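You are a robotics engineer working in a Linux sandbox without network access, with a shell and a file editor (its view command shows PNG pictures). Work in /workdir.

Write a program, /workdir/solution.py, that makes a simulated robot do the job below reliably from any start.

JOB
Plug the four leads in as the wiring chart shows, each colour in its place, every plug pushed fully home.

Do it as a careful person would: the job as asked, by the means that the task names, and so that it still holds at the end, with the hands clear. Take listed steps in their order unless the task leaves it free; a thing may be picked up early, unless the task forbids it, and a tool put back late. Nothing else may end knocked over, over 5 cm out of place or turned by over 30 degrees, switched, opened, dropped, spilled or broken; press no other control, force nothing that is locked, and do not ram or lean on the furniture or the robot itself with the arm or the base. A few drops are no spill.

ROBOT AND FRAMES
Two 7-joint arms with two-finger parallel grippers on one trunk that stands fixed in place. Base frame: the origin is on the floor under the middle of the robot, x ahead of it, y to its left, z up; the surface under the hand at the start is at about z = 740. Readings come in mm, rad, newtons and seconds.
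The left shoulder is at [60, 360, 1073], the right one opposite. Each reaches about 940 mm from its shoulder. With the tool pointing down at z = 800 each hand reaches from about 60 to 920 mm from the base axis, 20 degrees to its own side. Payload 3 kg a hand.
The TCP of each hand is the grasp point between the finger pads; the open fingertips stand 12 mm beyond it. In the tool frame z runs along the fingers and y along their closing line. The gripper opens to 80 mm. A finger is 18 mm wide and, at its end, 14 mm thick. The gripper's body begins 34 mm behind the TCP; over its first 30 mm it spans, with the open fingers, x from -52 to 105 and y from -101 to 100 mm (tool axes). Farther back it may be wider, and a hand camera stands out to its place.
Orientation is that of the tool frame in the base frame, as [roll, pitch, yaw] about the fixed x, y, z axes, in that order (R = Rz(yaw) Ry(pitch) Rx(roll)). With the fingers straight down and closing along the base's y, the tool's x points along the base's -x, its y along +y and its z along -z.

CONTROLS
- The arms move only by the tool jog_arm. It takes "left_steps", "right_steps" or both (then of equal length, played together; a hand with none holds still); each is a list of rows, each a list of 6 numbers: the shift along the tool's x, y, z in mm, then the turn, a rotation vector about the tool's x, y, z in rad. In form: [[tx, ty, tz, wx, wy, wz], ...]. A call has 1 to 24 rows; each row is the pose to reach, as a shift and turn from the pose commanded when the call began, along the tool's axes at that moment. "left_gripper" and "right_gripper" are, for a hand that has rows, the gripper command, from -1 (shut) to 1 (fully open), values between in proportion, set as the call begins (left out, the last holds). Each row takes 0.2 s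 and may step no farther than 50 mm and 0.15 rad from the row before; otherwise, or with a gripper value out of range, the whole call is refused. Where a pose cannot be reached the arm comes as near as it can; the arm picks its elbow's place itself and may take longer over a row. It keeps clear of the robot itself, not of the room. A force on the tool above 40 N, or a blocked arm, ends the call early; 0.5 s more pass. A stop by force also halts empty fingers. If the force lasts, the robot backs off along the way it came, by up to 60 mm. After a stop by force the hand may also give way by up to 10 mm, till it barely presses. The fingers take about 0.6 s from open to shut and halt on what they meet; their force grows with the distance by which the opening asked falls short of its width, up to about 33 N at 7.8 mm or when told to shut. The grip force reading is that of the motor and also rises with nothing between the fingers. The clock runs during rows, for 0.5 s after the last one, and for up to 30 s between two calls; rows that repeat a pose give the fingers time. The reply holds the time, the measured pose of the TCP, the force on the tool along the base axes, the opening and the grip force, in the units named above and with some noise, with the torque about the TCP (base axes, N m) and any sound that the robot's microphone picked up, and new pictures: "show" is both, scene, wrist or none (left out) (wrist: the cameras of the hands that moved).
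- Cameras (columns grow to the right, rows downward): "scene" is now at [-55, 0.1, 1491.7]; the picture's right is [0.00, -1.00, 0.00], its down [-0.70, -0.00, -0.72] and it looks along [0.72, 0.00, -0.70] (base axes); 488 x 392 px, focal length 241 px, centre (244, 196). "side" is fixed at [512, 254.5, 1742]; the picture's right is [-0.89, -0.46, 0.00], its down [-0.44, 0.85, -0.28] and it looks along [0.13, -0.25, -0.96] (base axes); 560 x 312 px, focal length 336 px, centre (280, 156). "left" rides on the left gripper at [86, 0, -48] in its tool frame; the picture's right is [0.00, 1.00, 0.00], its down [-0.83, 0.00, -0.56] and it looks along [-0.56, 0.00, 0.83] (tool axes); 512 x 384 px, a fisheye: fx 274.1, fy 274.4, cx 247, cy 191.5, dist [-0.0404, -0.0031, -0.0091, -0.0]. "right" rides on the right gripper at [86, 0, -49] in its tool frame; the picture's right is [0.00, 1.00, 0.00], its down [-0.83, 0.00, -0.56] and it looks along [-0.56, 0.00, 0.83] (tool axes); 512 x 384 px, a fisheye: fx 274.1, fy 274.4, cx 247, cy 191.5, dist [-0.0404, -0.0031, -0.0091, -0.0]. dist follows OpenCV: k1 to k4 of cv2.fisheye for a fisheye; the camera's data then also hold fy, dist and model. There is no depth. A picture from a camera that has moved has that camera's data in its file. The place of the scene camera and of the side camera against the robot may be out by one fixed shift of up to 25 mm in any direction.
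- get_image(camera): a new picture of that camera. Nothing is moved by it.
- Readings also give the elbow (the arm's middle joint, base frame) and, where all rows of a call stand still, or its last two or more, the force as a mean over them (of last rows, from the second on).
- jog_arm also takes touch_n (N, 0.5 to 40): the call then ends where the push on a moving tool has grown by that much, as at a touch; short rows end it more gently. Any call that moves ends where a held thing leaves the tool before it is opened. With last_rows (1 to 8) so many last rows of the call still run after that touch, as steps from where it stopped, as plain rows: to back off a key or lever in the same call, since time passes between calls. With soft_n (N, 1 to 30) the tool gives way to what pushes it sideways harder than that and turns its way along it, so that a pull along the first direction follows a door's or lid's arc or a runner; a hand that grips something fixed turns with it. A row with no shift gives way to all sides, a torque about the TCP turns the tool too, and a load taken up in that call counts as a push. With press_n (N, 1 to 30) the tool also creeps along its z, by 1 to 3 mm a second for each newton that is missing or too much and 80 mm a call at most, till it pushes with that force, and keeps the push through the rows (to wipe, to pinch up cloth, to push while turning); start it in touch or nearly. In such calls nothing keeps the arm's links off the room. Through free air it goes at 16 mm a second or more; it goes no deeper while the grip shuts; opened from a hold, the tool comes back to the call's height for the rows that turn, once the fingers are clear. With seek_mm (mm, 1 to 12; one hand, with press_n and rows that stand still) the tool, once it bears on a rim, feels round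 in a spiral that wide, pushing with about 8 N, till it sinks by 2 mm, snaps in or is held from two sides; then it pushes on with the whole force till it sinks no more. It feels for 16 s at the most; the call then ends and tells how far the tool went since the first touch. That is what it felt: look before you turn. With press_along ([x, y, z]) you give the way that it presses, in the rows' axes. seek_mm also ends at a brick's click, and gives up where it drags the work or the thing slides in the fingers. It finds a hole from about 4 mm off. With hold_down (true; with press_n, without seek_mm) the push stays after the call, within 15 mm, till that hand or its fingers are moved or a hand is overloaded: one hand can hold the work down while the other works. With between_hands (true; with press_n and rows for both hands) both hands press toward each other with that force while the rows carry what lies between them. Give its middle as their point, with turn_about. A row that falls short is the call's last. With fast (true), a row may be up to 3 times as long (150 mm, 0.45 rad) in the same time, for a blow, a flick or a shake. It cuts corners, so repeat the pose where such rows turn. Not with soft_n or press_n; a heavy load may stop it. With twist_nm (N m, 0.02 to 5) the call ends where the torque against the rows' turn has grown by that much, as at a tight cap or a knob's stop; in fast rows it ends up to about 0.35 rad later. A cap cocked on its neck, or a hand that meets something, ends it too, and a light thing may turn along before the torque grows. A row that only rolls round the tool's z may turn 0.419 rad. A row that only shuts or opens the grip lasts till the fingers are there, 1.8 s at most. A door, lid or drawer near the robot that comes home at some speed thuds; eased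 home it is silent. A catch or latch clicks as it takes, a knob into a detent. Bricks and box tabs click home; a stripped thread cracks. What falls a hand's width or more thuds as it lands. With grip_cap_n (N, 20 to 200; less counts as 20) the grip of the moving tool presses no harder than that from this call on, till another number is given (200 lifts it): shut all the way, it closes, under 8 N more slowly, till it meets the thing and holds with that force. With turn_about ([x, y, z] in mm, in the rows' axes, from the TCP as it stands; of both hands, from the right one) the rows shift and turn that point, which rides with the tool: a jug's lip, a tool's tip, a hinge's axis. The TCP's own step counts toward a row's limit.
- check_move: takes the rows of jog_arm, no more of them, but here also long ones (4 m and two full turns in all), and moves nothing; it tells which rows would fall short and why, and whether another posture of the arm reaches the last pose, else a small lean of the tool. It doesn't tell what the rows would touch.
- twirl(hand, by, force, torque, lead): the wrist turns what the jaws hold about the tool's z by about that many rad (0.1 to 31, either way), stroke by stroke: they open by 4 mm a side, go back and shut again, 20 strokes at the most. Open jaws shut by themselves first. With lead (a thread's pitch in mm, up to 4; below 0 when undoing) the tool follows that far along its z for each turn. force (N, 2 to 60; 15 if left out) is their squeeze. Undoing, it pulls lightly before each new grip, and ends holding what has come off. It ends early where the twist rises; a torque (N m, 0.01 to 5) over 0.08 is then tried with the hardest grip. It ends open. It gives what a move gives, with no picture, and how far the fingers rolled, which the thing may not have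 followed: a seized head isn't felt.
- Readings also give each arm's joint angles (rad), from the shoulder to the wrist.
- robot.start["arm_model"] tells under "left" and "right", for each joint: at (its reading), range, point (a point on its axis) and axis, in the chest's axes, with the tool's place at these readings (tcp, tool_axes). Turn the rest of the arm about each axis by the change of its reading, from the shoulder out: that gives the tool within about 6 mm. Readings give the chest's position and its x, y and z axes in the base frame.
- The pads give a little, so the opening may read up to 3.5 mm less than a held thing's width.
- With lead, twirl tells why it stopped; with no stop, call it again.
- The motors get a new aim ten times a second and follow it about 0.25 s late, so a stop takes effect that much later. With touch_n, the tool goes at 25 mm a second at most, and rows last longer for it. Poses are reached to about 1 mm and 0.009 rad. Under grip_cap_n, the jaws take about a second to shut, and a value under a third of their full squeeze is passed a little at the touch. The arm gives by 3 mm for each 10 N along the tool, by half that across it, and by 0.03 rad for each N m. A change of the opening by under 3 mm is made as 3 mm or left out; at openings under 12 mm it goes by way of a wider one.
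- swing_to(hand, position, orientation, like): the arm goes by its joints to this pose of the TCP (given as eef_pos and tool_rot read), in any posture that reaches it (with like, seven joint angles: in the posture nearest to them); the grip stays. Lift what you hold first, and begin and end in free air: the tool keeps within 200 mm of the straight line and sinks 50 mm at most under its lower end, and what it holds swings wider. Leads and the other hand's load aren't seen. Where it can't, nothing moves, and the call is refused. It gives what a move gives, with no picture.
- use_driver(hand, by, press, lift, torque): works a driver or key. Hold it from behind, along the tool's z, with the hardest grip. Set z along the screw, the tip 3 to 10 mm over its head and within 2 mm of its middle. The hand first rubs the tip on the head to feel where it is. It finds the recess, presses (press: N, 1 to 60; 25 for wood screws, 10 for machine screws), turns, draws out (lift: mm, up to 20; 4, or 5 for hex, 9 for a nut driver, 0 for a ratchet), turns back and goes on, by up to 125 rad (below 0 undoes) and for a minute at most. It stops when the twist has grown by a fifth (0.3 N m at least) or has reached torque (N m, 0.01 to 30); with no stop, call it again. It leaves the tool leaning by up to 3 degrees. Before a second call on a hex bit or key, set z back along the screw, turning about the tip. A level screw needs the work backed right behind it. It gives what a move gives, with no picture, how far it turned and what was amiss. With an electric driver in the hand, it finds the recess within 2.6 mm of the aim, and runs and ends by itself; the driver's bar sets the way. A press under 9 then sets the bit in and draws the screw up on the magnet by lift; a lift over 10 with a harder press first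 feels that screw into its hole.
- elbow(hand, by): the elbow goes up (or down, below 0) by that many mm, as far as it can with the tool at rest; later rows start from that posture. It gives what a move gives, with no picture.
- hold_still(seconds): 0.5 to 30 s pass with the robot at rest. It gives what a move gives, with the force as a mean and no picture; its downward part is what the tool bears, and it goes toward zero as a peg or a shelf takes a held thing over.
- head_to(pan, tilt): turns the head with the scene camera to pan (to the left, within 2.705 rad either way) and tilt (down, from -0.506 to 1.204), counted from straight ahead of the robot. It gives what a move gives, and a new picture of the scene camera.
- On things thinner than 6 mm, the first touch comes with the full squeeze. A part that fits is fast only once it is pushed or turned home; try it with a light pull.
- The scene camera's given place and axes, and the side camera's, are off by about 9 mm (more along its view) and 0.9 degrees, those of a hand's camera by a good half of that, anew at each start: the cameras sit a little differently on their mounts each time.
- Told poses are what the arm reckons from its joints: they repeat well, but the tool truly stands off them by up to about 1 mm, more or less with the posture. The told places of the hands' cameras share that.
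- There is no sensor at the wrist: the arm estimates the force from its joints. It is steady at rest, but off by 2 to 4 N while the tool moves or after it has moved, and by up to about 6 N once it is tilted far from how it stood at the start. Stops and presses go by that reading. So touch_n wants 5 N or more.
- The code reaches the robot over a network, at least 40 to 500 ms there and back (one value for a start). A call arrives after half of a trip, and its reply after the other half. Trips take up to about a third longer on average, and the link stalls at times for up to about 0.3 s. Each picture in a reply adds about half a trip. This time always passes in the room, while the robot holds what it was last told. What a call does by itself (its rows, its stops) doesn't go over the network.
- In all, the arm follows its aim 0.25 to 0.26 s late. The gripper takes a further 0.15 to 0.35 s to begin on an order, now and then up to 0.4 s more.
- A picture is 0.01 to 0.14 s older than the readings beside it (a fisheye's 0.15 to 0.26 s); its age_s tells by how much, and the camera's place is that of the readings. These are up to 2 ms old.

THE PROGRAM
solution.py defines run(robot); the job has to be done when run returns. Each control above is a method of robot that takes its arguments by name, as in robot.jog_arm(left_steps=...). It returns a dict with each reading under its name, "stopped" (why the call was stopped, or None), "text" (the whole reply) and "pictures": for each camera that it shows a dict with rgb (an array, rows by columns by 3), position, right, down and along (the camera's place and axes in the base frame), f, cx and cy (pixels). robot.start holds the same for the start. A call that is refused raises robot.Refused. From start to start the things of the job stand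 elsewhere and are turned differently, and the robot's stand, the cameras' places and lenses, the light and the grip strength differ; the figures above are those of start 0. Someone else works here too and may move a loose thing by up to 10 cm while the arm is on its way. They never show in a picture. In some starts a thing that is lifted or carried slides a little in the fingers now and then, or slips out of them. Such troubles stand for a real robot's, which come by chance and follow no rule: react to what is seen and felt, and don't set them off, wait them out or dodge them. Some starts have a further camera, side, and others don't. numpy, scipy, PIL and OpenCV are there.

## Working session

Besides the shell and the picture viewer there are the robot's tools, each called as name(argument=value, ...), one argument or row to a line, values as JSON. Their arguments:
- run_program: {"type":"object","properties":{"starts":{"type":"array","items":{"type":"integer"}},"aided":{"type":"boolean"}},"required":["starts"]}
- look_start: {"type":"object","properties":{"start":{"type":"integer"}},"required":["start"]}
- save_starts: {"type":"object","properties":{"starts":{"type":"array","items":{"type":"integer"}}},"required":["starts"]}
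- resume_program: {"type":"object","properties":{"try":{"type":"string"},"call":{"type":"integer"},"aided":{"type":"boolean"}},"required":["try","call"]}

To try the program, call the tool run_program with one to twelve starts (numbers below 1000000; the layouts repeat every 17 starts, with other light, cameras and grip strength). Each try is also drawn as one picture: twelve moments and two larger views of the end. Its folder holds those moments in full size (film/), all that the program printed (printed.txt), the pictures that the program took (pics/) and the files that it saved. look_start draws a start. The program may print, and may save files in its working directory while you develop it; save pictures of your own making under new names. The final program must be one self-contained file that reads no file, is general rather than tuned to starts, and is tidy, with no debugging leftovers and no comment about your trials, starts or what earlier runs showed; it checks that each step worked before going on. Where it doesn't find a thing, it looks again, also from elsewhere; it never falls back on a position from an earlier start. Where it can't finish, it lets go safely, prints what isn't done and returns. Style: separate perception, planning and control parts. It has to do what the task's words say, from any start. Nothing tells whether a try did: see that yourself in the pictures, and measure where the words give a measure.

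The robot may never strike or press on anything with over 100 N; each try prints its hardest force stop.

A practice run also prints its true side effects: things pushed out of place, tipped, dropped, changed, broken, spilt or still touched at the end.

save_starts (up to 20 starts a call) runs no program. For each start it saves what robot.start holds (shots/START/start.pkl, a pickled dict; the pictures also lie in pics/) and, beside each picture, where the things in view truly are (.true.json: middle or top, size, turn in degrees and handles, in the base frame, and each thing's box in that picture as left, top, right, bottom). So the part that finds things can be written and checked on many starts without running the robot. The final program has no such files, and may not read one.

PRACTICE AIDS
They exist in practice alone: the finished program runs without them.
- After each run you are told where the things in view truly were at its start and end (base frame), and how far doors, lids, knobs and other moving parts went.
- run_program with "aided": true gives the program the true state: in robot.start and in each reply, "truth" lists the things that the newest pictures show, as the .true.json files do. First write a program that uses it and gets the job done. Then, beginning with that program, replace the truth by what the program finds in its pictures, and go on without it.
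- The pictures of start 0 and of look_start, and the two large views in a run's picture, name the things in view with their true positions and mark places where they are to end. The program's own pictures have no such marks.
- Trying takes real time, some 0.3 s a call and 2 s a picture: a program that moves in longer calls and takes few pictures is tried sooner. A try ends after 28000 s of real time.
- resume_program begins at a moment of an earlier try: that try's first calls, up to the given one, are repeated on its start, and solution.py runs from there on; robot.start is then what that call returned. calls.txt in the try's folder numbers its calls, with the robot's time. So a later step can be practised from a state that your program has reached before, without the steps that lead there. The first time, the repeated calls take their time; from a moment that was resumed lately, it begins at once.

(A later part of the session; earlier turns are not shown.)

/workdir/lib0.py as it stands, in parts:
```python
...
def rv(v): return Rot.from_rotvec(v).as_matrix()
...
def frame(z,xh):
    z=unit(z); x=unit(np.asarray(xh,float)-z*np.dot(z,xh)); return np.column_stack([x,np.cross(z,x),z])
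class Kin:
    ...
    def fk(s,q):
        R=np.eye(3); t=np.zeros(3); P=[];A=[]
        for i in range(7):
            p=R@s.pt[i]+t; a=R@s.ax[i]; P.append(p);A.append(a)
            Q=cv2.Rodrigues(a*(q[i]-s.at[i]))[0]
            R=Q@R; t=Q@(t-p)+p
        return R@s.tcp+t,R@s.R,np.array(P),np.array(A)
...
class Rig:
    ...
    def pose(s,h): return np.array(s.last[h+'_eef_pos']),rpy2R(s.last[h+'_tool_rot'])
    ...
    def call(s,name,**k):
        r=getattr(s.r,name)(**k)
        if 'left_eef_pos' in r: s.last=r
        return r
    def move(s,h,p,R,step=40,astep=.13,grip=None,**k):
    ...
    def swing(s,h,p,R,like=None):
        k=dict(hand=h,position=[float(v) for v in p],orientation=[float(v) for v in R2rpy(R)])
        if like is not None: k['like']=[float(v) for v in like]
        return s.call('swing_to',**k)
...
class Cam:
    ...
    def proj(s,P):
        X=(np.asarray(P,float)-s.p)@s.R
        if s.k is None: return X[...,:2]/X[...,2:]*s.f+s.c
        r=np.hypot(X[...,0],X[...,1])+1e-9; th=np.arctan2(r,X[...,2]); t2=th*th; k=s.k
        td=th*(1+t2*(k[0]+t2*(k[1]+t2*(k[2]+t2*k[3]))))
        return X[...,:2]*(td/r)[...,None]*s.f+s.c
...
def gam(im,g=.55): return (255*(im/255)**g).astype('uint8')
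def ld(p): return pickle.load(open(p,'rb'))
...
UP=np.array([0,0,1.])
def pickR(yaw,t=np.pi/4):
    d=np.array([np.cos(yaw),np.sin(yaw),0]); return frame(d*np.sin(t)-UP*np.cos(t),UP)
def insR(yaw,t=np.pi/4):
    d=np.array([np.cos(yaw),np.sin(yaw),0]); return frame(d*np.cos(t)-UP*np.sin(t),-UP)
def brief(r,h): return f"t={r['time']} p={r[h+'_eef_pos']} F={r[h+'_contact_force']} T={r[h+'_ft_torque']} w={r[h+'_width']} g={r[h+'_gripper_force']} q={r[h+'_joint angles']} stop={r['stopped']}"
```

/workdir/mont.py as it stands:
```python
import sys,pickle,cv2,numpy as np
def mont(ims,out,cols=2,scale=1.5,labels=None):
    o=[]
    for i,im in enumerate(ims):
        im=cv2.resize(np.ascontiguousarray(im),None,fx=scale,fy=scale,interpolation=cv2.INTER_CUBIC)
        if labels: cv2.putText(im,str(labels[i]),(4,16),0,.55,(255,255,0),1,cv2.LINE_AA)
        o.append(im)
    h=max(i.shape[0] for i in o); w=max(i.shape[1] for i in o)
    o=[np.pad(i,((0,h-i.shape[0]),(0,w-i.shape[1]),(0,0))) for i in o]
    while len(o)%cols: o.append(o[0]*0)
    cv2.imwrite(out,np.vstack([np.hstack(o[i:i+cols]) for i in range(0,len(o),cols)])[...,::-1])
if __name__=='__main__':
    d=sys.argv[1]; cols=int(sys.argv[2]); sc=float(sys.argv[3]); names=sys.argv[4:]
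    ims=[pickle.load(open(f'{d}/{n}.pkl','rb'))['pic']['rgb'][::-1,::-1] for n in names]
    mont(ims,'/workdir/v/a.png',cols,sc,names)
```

```bash
cd /workdir; head -22 runs/005_start0/printed.txt; python3 - <<'E'
from lib0 import *
from mont import mont
import glob
d='runs/005_start0'
ims=[];L=[]
for n in range(20):
    try: p=ld(f'{d}/d{n}.pkl')['pic']
    except: break
    im=p['rgb']
    if p.get('model')=='fisheye': im=gam(im,.7)
    ims.append(im);L.append(n)
mont(ims,'v/a.png',4,.9,L)
E
```

```text
swing t=5.1 p=[642.7, 97.6, 855.6] F=[0.6, 0.0, -1.6] T=[-0.08, 0.06, -0.06] w=80.0 g=0.1 q=[0.136, 0.529, 0.26, 2.019, -2.093, 0.349, -0.909] stop=None
down t=6.9 p=[643.0, 98.1, 767.7] F=[0.2, -0.2, -2.1] T=[-0.1, -0.18, -0.03] w=36.4 g=0.1 q=[0.129, 0.738, 0.284, 1.929, -2.307, 0.44, -0.724] stop=None
touch t=9.3 p=[642.7, 97.9, 756.2] F=[0.0, 1.8, -1.8] T=[-0.17, -0.13, -0.23] w=36.4 g=0.0 q=[0.134, 0.764, 0.281, 1.916, -2.316, 0.456, -0.721] stop=stopped in row 9 (left hand): the force on the tool changed by as much as was asked; the commanded pose now lies on the row's line, as far along as the tool got
    ["stopped in row 9 (left hand): the force on the tool changed by as much as was asked; the commanded pose now lies on the row's line, as far along as the tool got"]
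up t=10.1 p=[642.7, 97.8, 756.2] F=[0.2, 1.5, -2.1] T=[-0.19, -0.14, -0.22] w=36.4 g=0.0 q=[0.134, 0.764, 0.281, 1.916, -2.316, 0.456, -0.721] stop=None
shut t=11.3 p=[642.7, 98.2, 756.9] F=[0.1, 0.8, -2.2] T=[-0.16, -0.14, -0.19] w=13.0 g=32.7 q=[0.129, 0.763, 0.284, 1.916, -2.327, 0.452, -0.709] stop=None
hold t=12.4 p=[642.8, 98.2, 756.9] F=[0.1, 0.7, -2.1] T=[-0.16, -0.15, -0.18] w=13.0 g=33.2 q=[0.129, 0.763, 0.284, 1.916, -2.327, 0.452, -0.709] stop=None
tip [30.622322    0.11571778 44.67099491] [0.70666469 0.0007335  0.70754822]
lift t=13.8 p=[643.2, 97.9, 887.4] F=[0.1, 1.7, -2.3] T=[-0.22, 0.0, -0.22] w=13.0 g=32.9 q=[0.154, 0.454, 0.232, 2.046, -1.984, 0.309, -1.004] stop=None
roll t=15.9 p=[671.8, 142.9, 890.3] F=[-1.3, 1.3, -1.7] T=[-0.31, -0.14, -0.17] w=13.0 g=33.4 q=[-0.024, 0.489, 0.319, 2.004, -2.059, 0.272, -0.271] stop=None
roll t=17.6 p=[701.8, 189.2, 893.3] F=[-0.7, 1.1, -2.7] T=[-0.22, -0.22, -0.18] w=13.2 g=33.3 q=[-0.215, 0.546, 0.421, 1.948, -2.058, 0.239, 0.387] stop=None
roll t=19.4 p=[730.8, 234.7, 896.9] F=[-0.4, 0.7, -1.2] T=[-0.19, -0.17, -0.12] w=13.2 g=33.6 q=[-0.401, 0.623, 0.539, 1.888, -2.033, 0.229, 1.002] stop=None
roll t=21.2 p=[759.2, 280.4, 900.2] F=[-0.8, 0.7, -0.9] T=[-0.14, -0.08, -0.08] w=13.2 g=33.1 q=[-0.572, 0.723, 0.656, 1.822, -1.988, 0.236, 1.581] stop=None
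hover t=22.8 p=[860.0, 322.0, 867.1] F=[1.2, -0.1, -0.2] T=[-0.12, 0.1, -0.11] w=13.2 g=33.0 q=[-0.496, 1.03, 0.62, 1.428, -1.672, 0.271, 1.211] stop=None
hover t=23.8 p=[860.6, 322.5, 842.6] F=[0.3, -0.3, -2.6] T=[0.06, -0.14, -0.07] w=13.2 g=32.8 q=[-0.471, 1.077, 0.588, 1.384, -1.74, 0.243, 1.267] stop=None
ins0 t=24.9 p=[860.7, 322.8, 838.7] F=[-0.9, 1.5, 0.4] T=[-0.15, -0.28, -0.2] w=13.2 g=32.6 q=[-0.464, 1.082, 0.579, 1.377, -1.758, 0.244, 1.281] stop=None
    tip z [0.73391293 0.42229004 1.51728724]
ins-3 t=25.9 p=[860.8, 322.8, 838.6] F=[1.5, 1.7, 8.9] T=[-0.09, -0.17, -0.19] w=13.2 g=32.7 q=[-0.461, 1.08, 0.578, 1.377, -1.761, 0.25, 1.293] stop=None
    tip z [0.77753855 0.5488509  1.40738751]
ins-6 t=27.0 p=[859.7, 323.3, 827.7] F=[0.1, 1.0, 4.9] T=[-0.04, 0.02, -0.01] w=13.2 g=33.0 q=[-0.461, 1.1, 0.574, 1.368, -1.744, 0.25, 1.276] stop=None
    tip z [-1.12009012  0.63582862 -9.64092039]
ins-10 t=27.8 p=[859.3, 323.3, 827.5] F=[-1.0, 1.3, 4.3] T=[-0.09, 0.07, -0.09] w=13.2 g=32.8 q=[-0.459, 1.1, 0.571, 1.367, -1.768, 0.239, 1.295] stop=None
```

View /workdir/v/a.png

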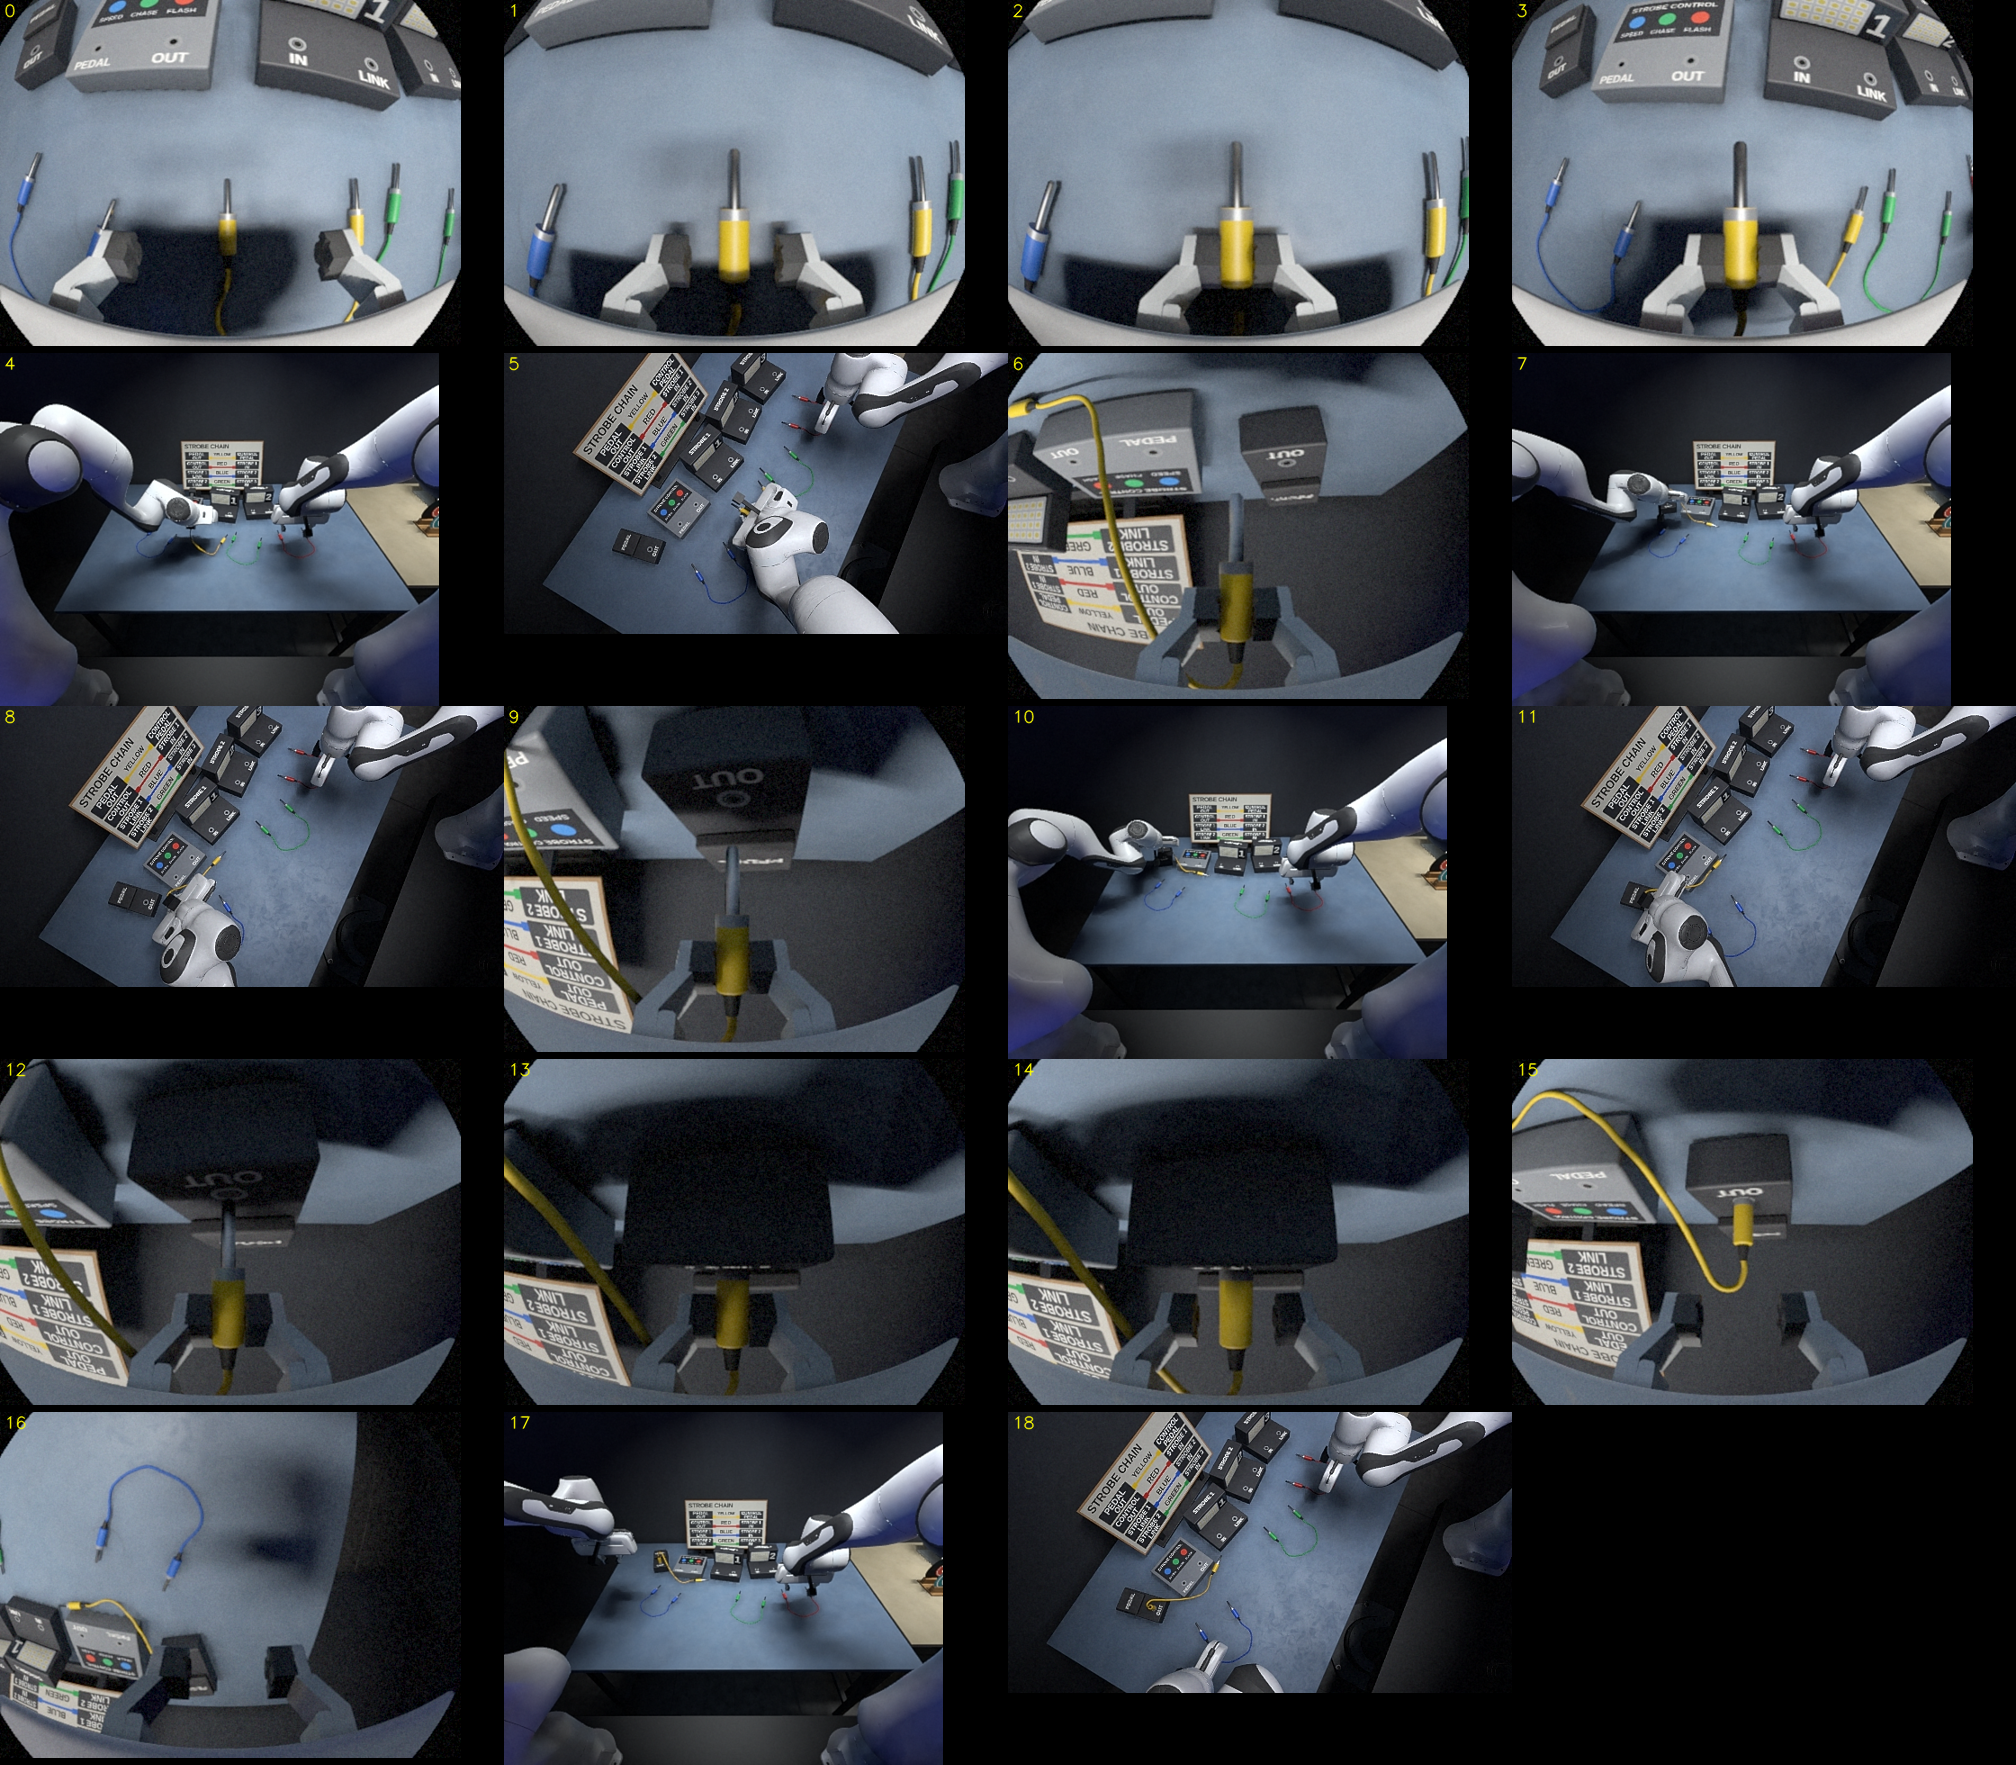

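```bash
cd /workdir
cat > solution.py <<'E'
import sys,os
sys.path.insert(0,'/workdir')
from lib0 import *
def run(robot):
    g=Rig(robot); h='left'; n=[0]
    def show(r,tag):
        print(tag,brief(r,h)[:400]); 
        ex=[l for l in r['text'].split('\n') if not l.startswith(('left_','right_','chest','head','time','left joints','right joints','stopped'))]
        if ex: print('   ',ex)
    def plugs(cam='scene'):
        r=robot.get_image(camera=cam)
        return [t for t in r['truth'] if t['name']=='yellow plug']
    def snap(*cams):
        for c in cams: g.snap(c,f'd{n[0]}'); n[0]+=1
    def pr(cam='scene'): print('      ',[(t['centre'],t['yaw'],t['tilt']) for t in plugs(cam)])
    D=frame([0,0,-1],[-1,0,0])
    g.move('right',[380,-430,1100],D)
    def pick(c,yaw):
        d=np.array([np.cos(yaw),np.sin(yaw),0]); c=c-11*d
        R=pickR(yaw); p=c-4*d+UP*8.5
        show(g.swing(h,p+UP*100,R),'swing')
        show(g.move(h,p+UP*8,R,grip=-0.2),'down')
        snap('left','scene'); pr('left')
        show(g.move(h,p-UP*6,R,step=2,touch_n=6),'touch')
        q,_=g.pose(h)
        show(g.move(h,q+UP*.3,R,grip=-1),'shut')
        q,Rg=g.pose(h); tip=Rg.T@(c+49*d-q); print('tip',tip)
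        return q,R,tip
    def insert(s,Ri,tip,off):
        show(g.move(h,s+UP*30-Ri@tip,Ri,step=20),'hover')
        snap('left','scene'); pr()
        show(g.move(h,s+off+UP*5-Ri@tip,Ri),'hover')
        R=g.pose(h)[1]
        r=g.call('jog_arm',**{h+'_steps':[[0]*6]*2},press_n=24,seek_mm=6,press_along=list(R.T@-UP))
        show(r,'seek'); print('    tip z',(g.pose(h)[0]+g.pose(h)[1]@tip-s)); pr('left')
        p,R=g.pose(h)
        show(g.move(h,p,R,grip=-.2),'open')
        show(g.move(h,p-R[:,2]*100,R),'back')
        snap('left')
        show(g.move(h,[520,300,1000],D),'away')
        snap('left','scene'); pr()
    q,R,tip=pick(np.array([658,97,747.]),np.radians(-4))
    s=np.array([870.2,322.7,784]); Ri=insR(0)
    p1=np.array([s[0]-250,s[1]-40,1100])
    top=np.r_[q[:2],1110]
    rows=[np.r_[R.T@(top-q),0,0,0].tolist(),np.r_[R.T@(p1-q),0,0,-1.5].tolist(),np.r_[R.T@(p1-q),0,0,-3.1].tolist(),np.r_[R.T@([1300,0,800]-q),0,0,-3.1].tolist()]
    r=robot.check_move(left_steps=rows); print({k:v for k,v in r.items() if k not in('pictures','truth')})
    show(g.move(h,top,R,step=20),'lift')
    pr();pr();pr()
    snap('scene')
    p0,R0=g.pose(h)
    show(g.move(h,p1,R0@rv([0,0,-np.pi*.99]),astep=.14),'roll')
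    pr();pr();pr();pr()
    snap('left','scene')
    show(g.move(h,p1+[20,0,-90],Ri,step=10),'lower'); pr()
    show(g.move(h,p1+[120,20,-160],Ri,step=15),'lower'); pr()
    insert(s,Ri,tip,np.array([3.5,0,0]))
    t=[t for t in plugs('left') if t['tilt']>45][0]
    q,R,tip=pick(np.array(t['centre']),np.radians(t['yaw']+90))
    s=np.array([829.2,211.3,784]); Ri=insR(0)
    show(g.move(h,q+UP*50,R,step=20),'lift')
    show(g.move(h,[s[0]-80,s[1],900],Ri,step=20),'turn')
    snap('scene')
    insert(s,Ri,tip,np.array([0,-4.5,0]))
E
cat > shw.py <<'E'
import sys
from lib0 import *
from mont import mont
d=sys.argv[1]; ims=[];L=[]
for n in range(60):
    try: p=ld(f'{d}/d{n}.pkl')['pic']
    except: break
    im=p['rgb']
    if p.get('model')=='fisheye': im=gam(im,.7)
    else: im=cv2.resize(im[70:260,80:330],None,fx=2,fy=2,interpolation=cv2.INTER_CUBIC)
    ims.append(im);L.append(n)
mont(ims,'v/a.png',5,.75,L)
E
```

```text
(no output)
```

run_program(
  starts=[0],
  aided=true,
)

```text
start 0: the program ran to its end; ended at 81 s after 64 calls; force stops 1, the hardest at 40 N; side effects: none; picture: runs/006_start0/film.png
truly, at the start (base frame, mm): yellow lead middle [558.0, 45.0, 743.0]; yellow plug middle [658.0, 97.0, 747.0], turned -94.0 degrees; yellow plug middle [649.0, -23.0, 747.0], turned -94.0 degrees; red lead middle [585.0, -362.0, 743.0]; red plug middle [672.0, -290.0, 747.0], turned -82.0 degrees; red plug middle [688.0, -409.0, 747.0], turned -82.0 degrees; blue lead middle [593.0, 311.0, 743.0]; blue plug middle [706.0, 320.0, 747.0], turned -117.0 degrees; blue plug middle [651.0, 214.0, 747.0], turned -117.0 degrees; green lead middle [552.0, -101.0, 743.0]; green plug middle [662.0, -76.0, 747.0], turned -109.0 degrees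; green plug middle [623.0, -189.0, 747.0], turned -109.0 degrees; second strobe middle [859.0, -212.0, 799.0], turned -86.0 degrees; first strobe middle [841.0, -26.0, 799.0], turned -101.0 degrees; strobe controller middle [864.0, 167.0, 762.0], turned -98.0 degrees; third strobe middle [861.0, -399.0, 799.0], turned -98.0 degrees
truly, at the end (base frame, mm): yellow lead middle [567.0, 235.0, 754.0]; yellow plug middle [629.0, 326.0, 748.0], turned -12.0 degrees; yellow plug middle [610.0, 254.0, 755.0], turned -26.0 degrees; red lead middle [585.0, -362.0, 743.0]; red plug middle [672.0, -290.0, 747.0], turned -82.0 degrees; red plug middle [688.0, -409.0, 747.0], turned -82.0 degrees; blue lead middle [593.0, 311.0, 743.0]; blue plug middle [705.0, 318.0, 747.0], turned -119.0 degrees; blue plug middle [650.0, 214.0, 748.0], turned -118.0 degrees; green lead middle [552.0, -101.0, 743.0]; green plug middle [662.0, -76.0, 747.0], turned -109.0 degrees; green plug middle [623.0, -189.0, 747.0], turned -109.0 degrees; strobe controller middle [864.0, 167.0, 762.0], turned -99.0 degrees
, -0.794] stop=None
down t=58.2 p=[634.1, 285.3, 844.3] F=[-1.5, -0.5, 0.2] T=[0.04, 0.05, -0.16] w=32.0 g=0.0 q=[0.195, 0.586, 0.141, 1.899, -0.923, 1.162, -0.674] stop=None
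       [([629.0, 326.0, 748.0], -12.0, 82), ([610.0, 254.0, 755.0], -26.0, 92)]
touch t=60.6 p=[633.4, 286.7, 828.7] F=[0.2, -1.0, -0.3] T=[-0.01, 0.09, -0.14] w=32.0 g=0.0 q=[0.197, 0.616, 0.134, 1.894, -0.934, 1.145, -0.656] stop=None
shut t=61.9 p=[633.5, 286.6, 828.7] F=[-0.7, -0.5, -0.3] T=[-0.06, 0.04, -0.18] w=0.0 g=26.2 q=[0.202, 0.62, 0.133, 1.89, -0.937, 1.152, -0.654] stop=None
tip [35.60301045 -0.04058457 38.49653883]
lift t=63.1 p=[633.5, 286.8, 878.5] F=[-2.3, 1.4, -1.3] T=[-0.11, -0.15, -0.19] w=0.0 g=25.6 q=[0.192, 0.511, 0.147, 1.925, -0.901, 1.189, -0.712] stop=None
turn t=67.8 p=[749.2, 213.1, 900.2] F=[-0.3, -1.1, -1.0] T=[-0.01, -0.06, -0.05] w=0.0 g=25.4 q=[0.737, 0.698, -0.681, 1.993, -0.688, -0.265, 1.089] stop=None
hover t=70.2 p=[827.6, 210.0, 866.2] F=[-0.4, 2.7, -1.5] T=[-0.38, -0.05, -0.26] w=0.0 g=26.0 q=[0.44, 0.871, -0.396, 1.641, -0.684, -0.14, 1.021] stop=None
       [([629.0, 326.0, 748.0], -12.0, 82), ([610.0, 254.0, 755.0], -26.0, 92)]
hover t=72.1 p=[827.0, 207.2, 842.4] F=[-0.6, 1.7, -1.3] T=[-0.24, -0.08, -0.27] w=0.0 g=25.7 q=[0.454, 0.93, -0.415, 1.614, -0.667, -0.168, 1.028] stop=None
seek t=75.5 p=[827.3, 207.6, 798.8] F=[-1.0, 0.8, -2.7] T=[-0.15, -0.14, -0.18] w=0.0 g=0.1 q=[0.485, 1.047, -0.464, 1.559, -0.609, -0.218, 1.047] stop=stopped in row 2 (left hand): the force on the tool passed its limit at 40 N (the readings are from after the stop); the commanded pose is now the measured one
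    ['stops so far: 1, the hardest at 40 N']
    tip z [ 2.00835298e-02 -3.91624688e+00 -3.76006299e+01]
       [([629.0, 326.0, 748.0], -12.0, 82), ([610.0, 254.0, 755.0], -26.0, 92)]
open t=76.8 p=[827.2, 207.5, 798.8] F=[-1.3, 0.6, -1.6] T=[-0.13, -0.08, -0.16] w=32.0 g=0.1 q=[0.487, 1.047, -0.466, 1.56, -0.609, -0.22, 1.047] stop=None
    ['stops so far: 1, the hardest at 40 N']
back t=78.0 p=[756.8, 208.3, 869.1] F=[-0.4, 1.6, -0.2] T=[-0.28, 0.02, -0.21] w=32.0 g=0.1 q=[0.721, 0.792, -0.658, 1.951, -0.59, -0.314, 1.038] stop=None
    ['stops so far: 1, the hardest at 40 N']
away t=80.4 p=[519.0, 299.0, 1000.5] F=[1.3, 0.4, -2.3] T=[-0.12, 0.19, -0.01] w=32.0 g=0.1 q=[-0.148, -0.168, 0.279, 2.452, 0.063, 0.846, 0.086] stop=None
    ['stops so far: 1, the hardest at 40 N']
       [([629.0, 326.0, 748.0], -12.0, 82), ([610.0, 254.0, 755.0], -26.0, 92)]
```

```bash
cd /workdir; head -42 runs/006_start0/printed.txt | cut -c1-900; python3 shw.py runs/006_start0
```

```text
swing t=5.8 p=[642.5, 97.4, 855.1] F=[0.9, 0.9, -1.3] T=[-0.15, 0.12, -0.23] w=80.0 g=0.1 q=[0.134, 0.531, 0.26, 2.018, -2.091, 0.342, -0.911] stop=None
down t=6.9 p=[643.9, 98.2, 763.7] F=[-2.3, -0.3, -0.5] T=[-0.2, -0.05, 0.03] w=32.4 g=0.0 q=[0.129, 0.749, 0.283, 1.923, -2.32, 0.45, -0.721] stop=None
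       [([658.0, 97.0, 747.0], -94.0, 90), ([649.0, -23.0, 747.0], -94.0, 90)]
touch t=9.3 p=[643.0, 98.6, 755.8] F=[0.8, 1.6, -1.1] T=[-0.22, 0.04, -0.2] w=32.4 g=0.1 q=[0.133, 0.764, 0.283, 1.918, -2.321, 0.461, -0.71] stop=stopped in row 7 (left hand): the force on the tool changed by as much as was asked; the commanded pose now lies on the row's line, as far along as the tool got
shut t=10.5 p=[643.1, 98.7, 755.8] F=[-0.4, 0.0, -2.0] T=[-0.18, -0.19, -0.1] w=13.0 g=33.1 q=[0.131, 0.766, 0.281, 1.913, -2.32, 0.447, -0.721] stop=None
tip [31.47789914  0.47131244 43.5191199 ]
{'stopped': None, 'text': 'left hand would fall short: row 4 (row 4: the arm is stretched; short by 402.0 mm and 0.0 rad; no clear posture reaches the last pose from here)', 'left hand would fall short': 'row 4 (row 4: the arm is stretched; short by 402.0 mm and 0.0 rad; no clear posture reaches the last pose from here)'}
lift t=14.8 p=[643.4, 99.0, 1109.7] F=[0.6, 0.7, -1.3] T=[-0.32, -0.01, -0.11] w=13.0 g=33.2 q=[0.087, 0.023, 0.305, 2.175, -0.908, 0.297, -2.032] stop=None
       [([659.0, 99.0, 1103.0], -93.0, 91), ([585.0, 56.0, 823.0], 118.0, 17)]
       [([659.0, 99.0, 1102.0], -93.0, 91), ([581.0, 60.0, 822.0], 120.0, 15)]
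       [([659.0, 99.0, 1102.0], -93.0, 91), ([573.0, 71.0, 819.0], 116.0, 11)]
roll t=20.4 p=[619.8, 281.5, 1099.9] F=[-1.9, -0.7, -2.7] T=[-0.1, -0.24, 0.11] w=13.0 g=32.7 q=[-0.11, -0.176, 0.215, 2.525, -0.227, 0.0, 0.241] stop=None
       [([627.0, 283.0, 1084.0], 83.0, 2), ([683.0, 264.0, 864.0], -150.0, 12)]
       [([628.0, 283.0, 1084.0], 83.0, 2), ([680.0, 271.0, 863.0], -147.0, 12)]
       [([628.0, 283.0, 1084.0], 83.0, 2), ([677.0, 271.0, 862.0], -148.0, 12)]
       [([627.0, 283.0, 1084.0], 83.0, 2), ([675.0, 265.0, 862.0], -150.0, 10)]
lower t=23.5 p=[639.6, 282.2, 1009.3] F=[-0.2, -0.1, -0.8] T=[0.0, 0.11, -0.07] w=13.0 g=33.2 q=[-1.871, -0.223, 1.883, 2.473, -0.62, -0.241, 0.773] stop=None
       [([648.0, 284.0, 995.0], 88.0, 1), ([698.0, 241.0, 777.0], -153.0, 12)]
lower t=25.9 p=[740.0, 302.9, 940.8] F=[-1.1, 0.0, -0.3] T=[-0.17, -0.08, -0.22] w=13.0 g=33.0 q=[-2.674, -0.52, 2.599, 2.094, -0.756, -0.29, 0.915] stop=None
       [([748.0, 304.0, 926.0], 88.0, 1), ([744.0, 261.0, 762.0], -63.0, 57)]
hover t=28.6 p=[822.4, 316.1, 888.4] F=[-1.0, 1.1, -3.2] T=[-0.3, -0.19, -0.13] w=13.0 g=33.5 q=[-2.592, -1.098, 2.169, 1.375, -1.47, -0.572, 2.086] stop=None
    ['left hand out of reach, approached as far as the arm can: row 6 (row 6: joint 6, 7 at its end (1 is at the shoulder); short by 10.0 mm and 0.0 rad)']
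       [([831.0, 317.0, 876.0], 88.0, 1), ([788.0, 302.0, 748.0], -90.0, 81)]
hover t=29.8 p=[828.9, 318.8, 880.4] F=[-0.3, -1.7, -3.6] T=[-0.09, -0.27, -0.1] w=13.0 g=33.1 q=[-2.615, -1.122, 2.182, 1.344, -1.445, -0.564, 2.073] stop=None
    ['left hand out of reach, approached as far as the arm can: row 1 (row 1: joint 6, 7 at its end (1 is at the shoulder); short by 20.0 mm and 0.0 rad)']
seek t=47.7 p=[821.8, 319.5, 800.3] F=[-1.3, 0.4, -0.4] T=[-0.25, -0.04, -0.03] w=13.0 g=33.4 q=[-2.594, -1.274, 2.185, 1.417, -1.079, -0.581, 1.787] stop=None
    ['the left tool went since the first touch: [-6.5, 1.3, -5.5]']
    tip z [-39.31899583  -2.91232712 -36.63814007]
       [([830.0, 320.0, 787.0], 87.0, 0), ([789.0, 300.0, 747.0], -107.0, 90)]
open t=48.8 p=[821.8, 319.5, 800.3] F=[-1.2, 0.4, -0.2] T=[-0.25, -0.01, -0.01] w=32.0 g=0.1 q=[-2.594, -1.274, 2.185, 1.417, -1.079, -0.581, 1.787] stop=None
back t=50.1 p=[749.6, 320.2, 869.2] F=[-0.7, 0.4, -2.1] T=[-0.14, -0.18, -0.18] w=32.0 g=0.1 q=[-2.471, -0.902, 2.255, 1.943, -0.887, -0.574, 1.306] stop=None
away t=51.8 p=[679.3, 313.9, 908.4] F=[1.1, 0.4, -1.0] T=[-0.19, 0.18, -0.19] w=32.0 g=0.1 q=[-2.381, -0.735, 2.138, 1.89, -1.763, -0.565, 2.072] stop=None
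    ['left hand out of reach, approached as far as the arm can: row 3 (row 3: joint 6, 7 at its end (1 is at the shoulder); short by 33.0 mm and 0.105 rad)']
       [([638.0, 306.0, 825.0], 4.0, 47), ([737.0, 320.0, 769.0], -40.0, 42)]
swing t=57.0 p=[633.1, 286.1, 935.6] F=[-2.3, -0.4, -1.2] T=[0.11, 0.04, -0.08] w=32.0 g=0.0 q=[0.18, 0.412, 0.171, 1.923, -0.857, 1.264, -0.794] stop=None
down t=58.2 p=[634.1, 285.3, 844.3] F=[-1.5, -0.5, 0.2] T=[0.04, 0.05, -0.16] w=32.0 g=0.0 q=[0.195, 0.586, 0.141, 1.899, -0.923, 1.162, -0.674] stop=None
       [([629.0, 326.0, 748.0], -12.0, 82), ([610.0, 254.0, 755.0], -26.0, 92)]
touch t=60.6 p=[633.4, 286.7, 828.7] F=[0.2, -1.0, -0.3] T=[-0.01, 0.09, -0.14] w=32.0 g=0.0 q=[0.197, 0.616, 0.134, 1.894, -0.934, 1.145, -0.656] stop=None
shut t=61.9 p=[633.5, 286.6, 828.7] F=[-0.7, -0.5, -0.3] T=[-0.06, 0.04, -0.18] w=0.0 g=26.2 q=[0.202, 0.62, 0.133, 1.89, -0.937, 1.152, -0.654] stop=None
tip [35.60301045 -0.04058457 38.49653883]
lift t=63.1 p=[633.5, 286.8, 878.5] F=[-2.3, 1.4, -1.3] T=[-0.11, -0.15, -0.19] w=0.0 g=25.6 q=[0.192, 0.511, 0.147, 1.925, -0.901, 1.189, -0.712] stop=None
turn t=67.8 p=[749.2, 213.1, 900.2] F=[-0.3, -1.1, -1.0] T=[-0.01, -0.06, -0.05] w=0.0 g=25.4 q=[0.737, 0.698, -0.681, 1.993, -0.688, -0.265, 1.089] stop=None
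```

View /workdir/v/a.png

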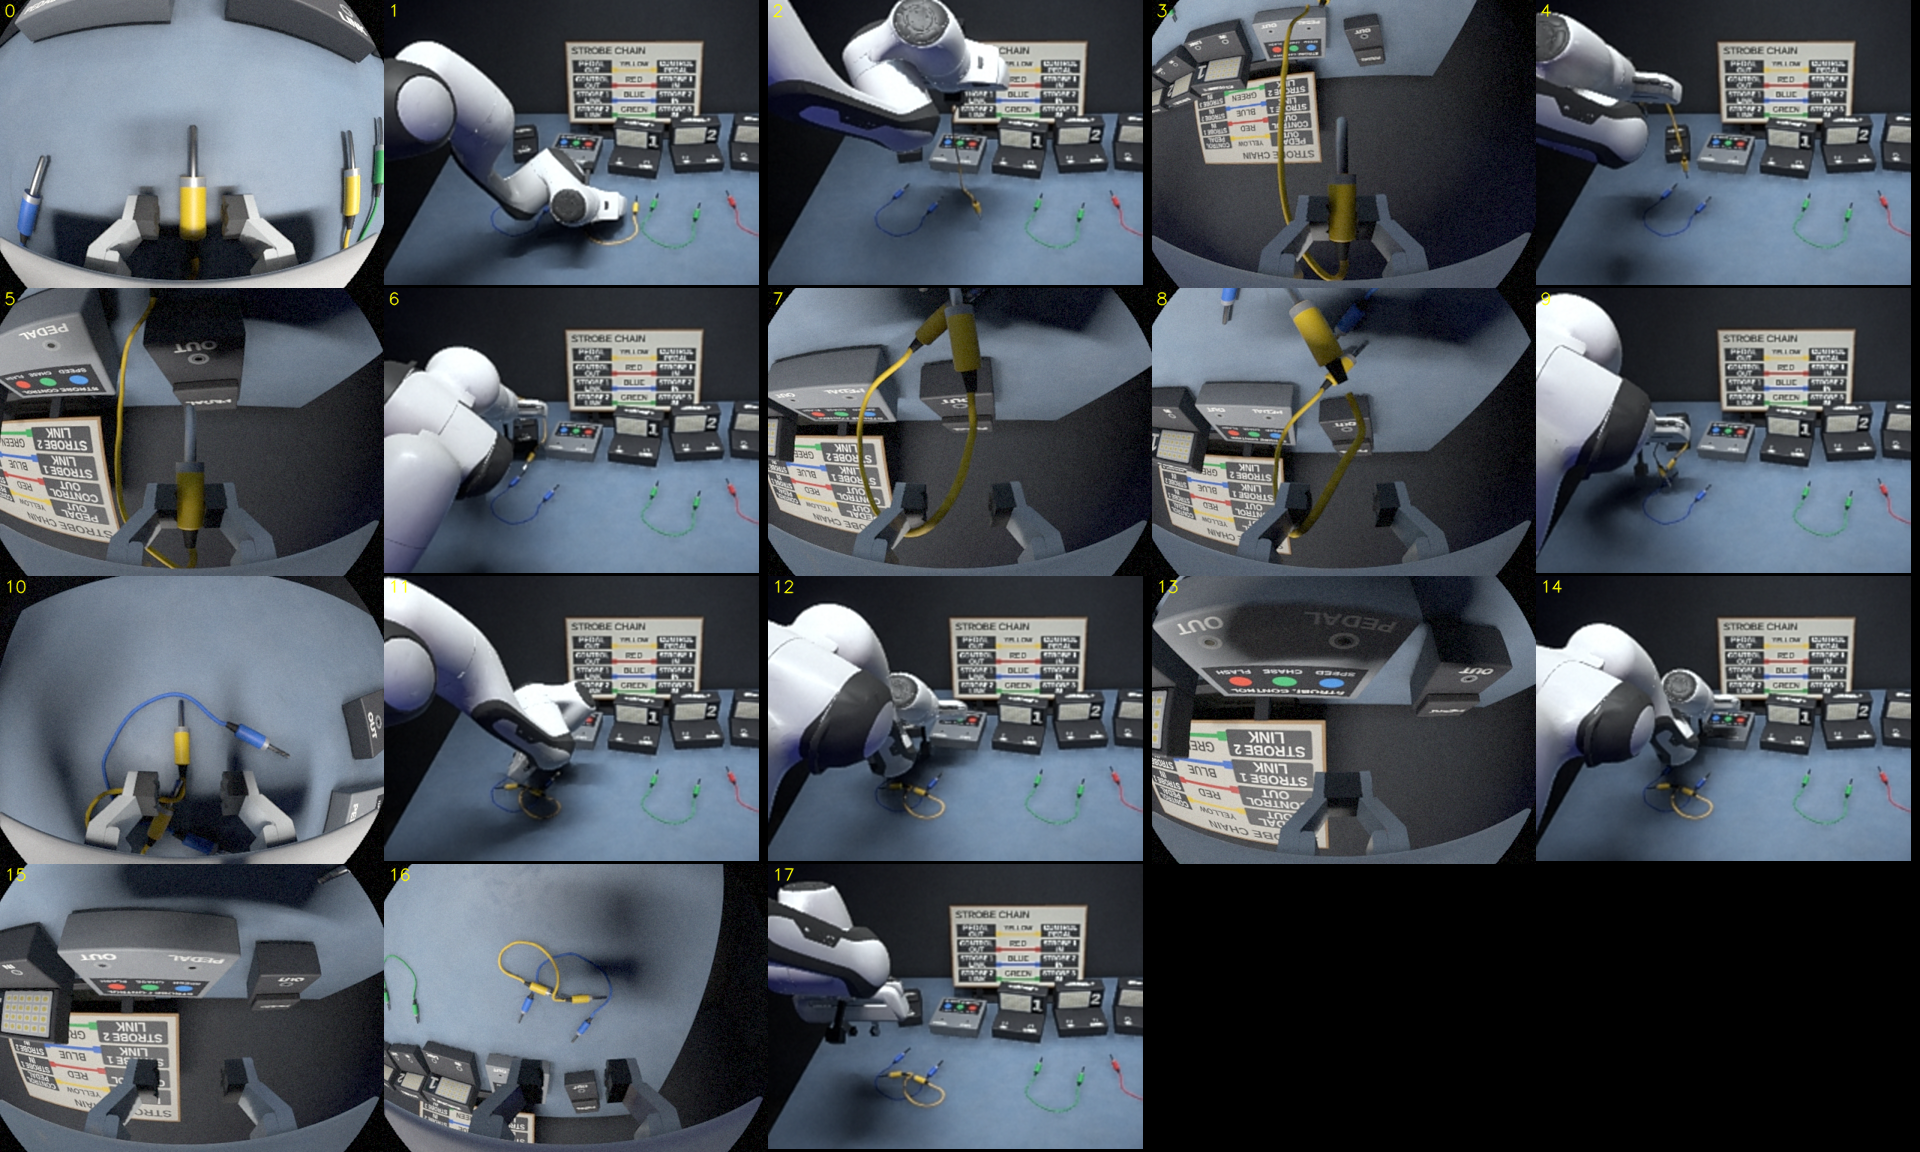

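```bash
cd /workdir
python3 - <<'E'
from lib0 import *
from mont import mont
st=ld('shots/0/start.pkl')
ims=[]
for f in ['runs/006_start0/d1','runs/006_start0/d11','runs/006_start0/d4','runs/005_start0/d4','runs/005_start0/d5','runs/005_start0/d11']:
    s=ld(f+'.pkl'); c=Cam(s['pic']); im=cv2.resize(c.rgb,None,fx=2,fy=2,interpolation=cv2.INTER_CUBIC)
    for h in ('left','right'):
        k=Kin(st,h); p,R,P,A=k.fk(np.array(s['state'][h+'_joint angles']))
        for X,r,col in [(P[4],60,(255,255,0)),(P[4]+80*A[5],50,(255,0,0)),(P[4]-80*A[5],50,(0,255,0)),(p-207*R[:,2],55,(0,255,255)),(P[3],80,(255,0,255))]:
            uv=c.proj(X)*2+.5; d=(X-c.p)@c.R[:,2]
            cv2.circle(im,tuple(int(v) for v in uv),int(2*r*c.f[0]/d),col,1)
        if h=='left': print(np.round(P[4]),np.round(A[5],2))
    ims.append(im[:520,:976] if im.shape[1]==976 else im[100:620,100:1076])
mont(ims,'v/a.png',2,.8)
E
```

```text
[548. 164. 956.] [ 0.41 -0.78  0.47]
[ 576.  190. 1039.] [0.8  0.41 0.44]
[ 415.  319. 1186.] [0.26 0.95 0.2 ]
[ 535.  179. 1068.] [ 0.56 -0.58  0.59]
[ 535.  179. 1068.] [ 0.56 -0.58  0.59]
[692. 404. 991.] [0.66 0.36 0.66]
```

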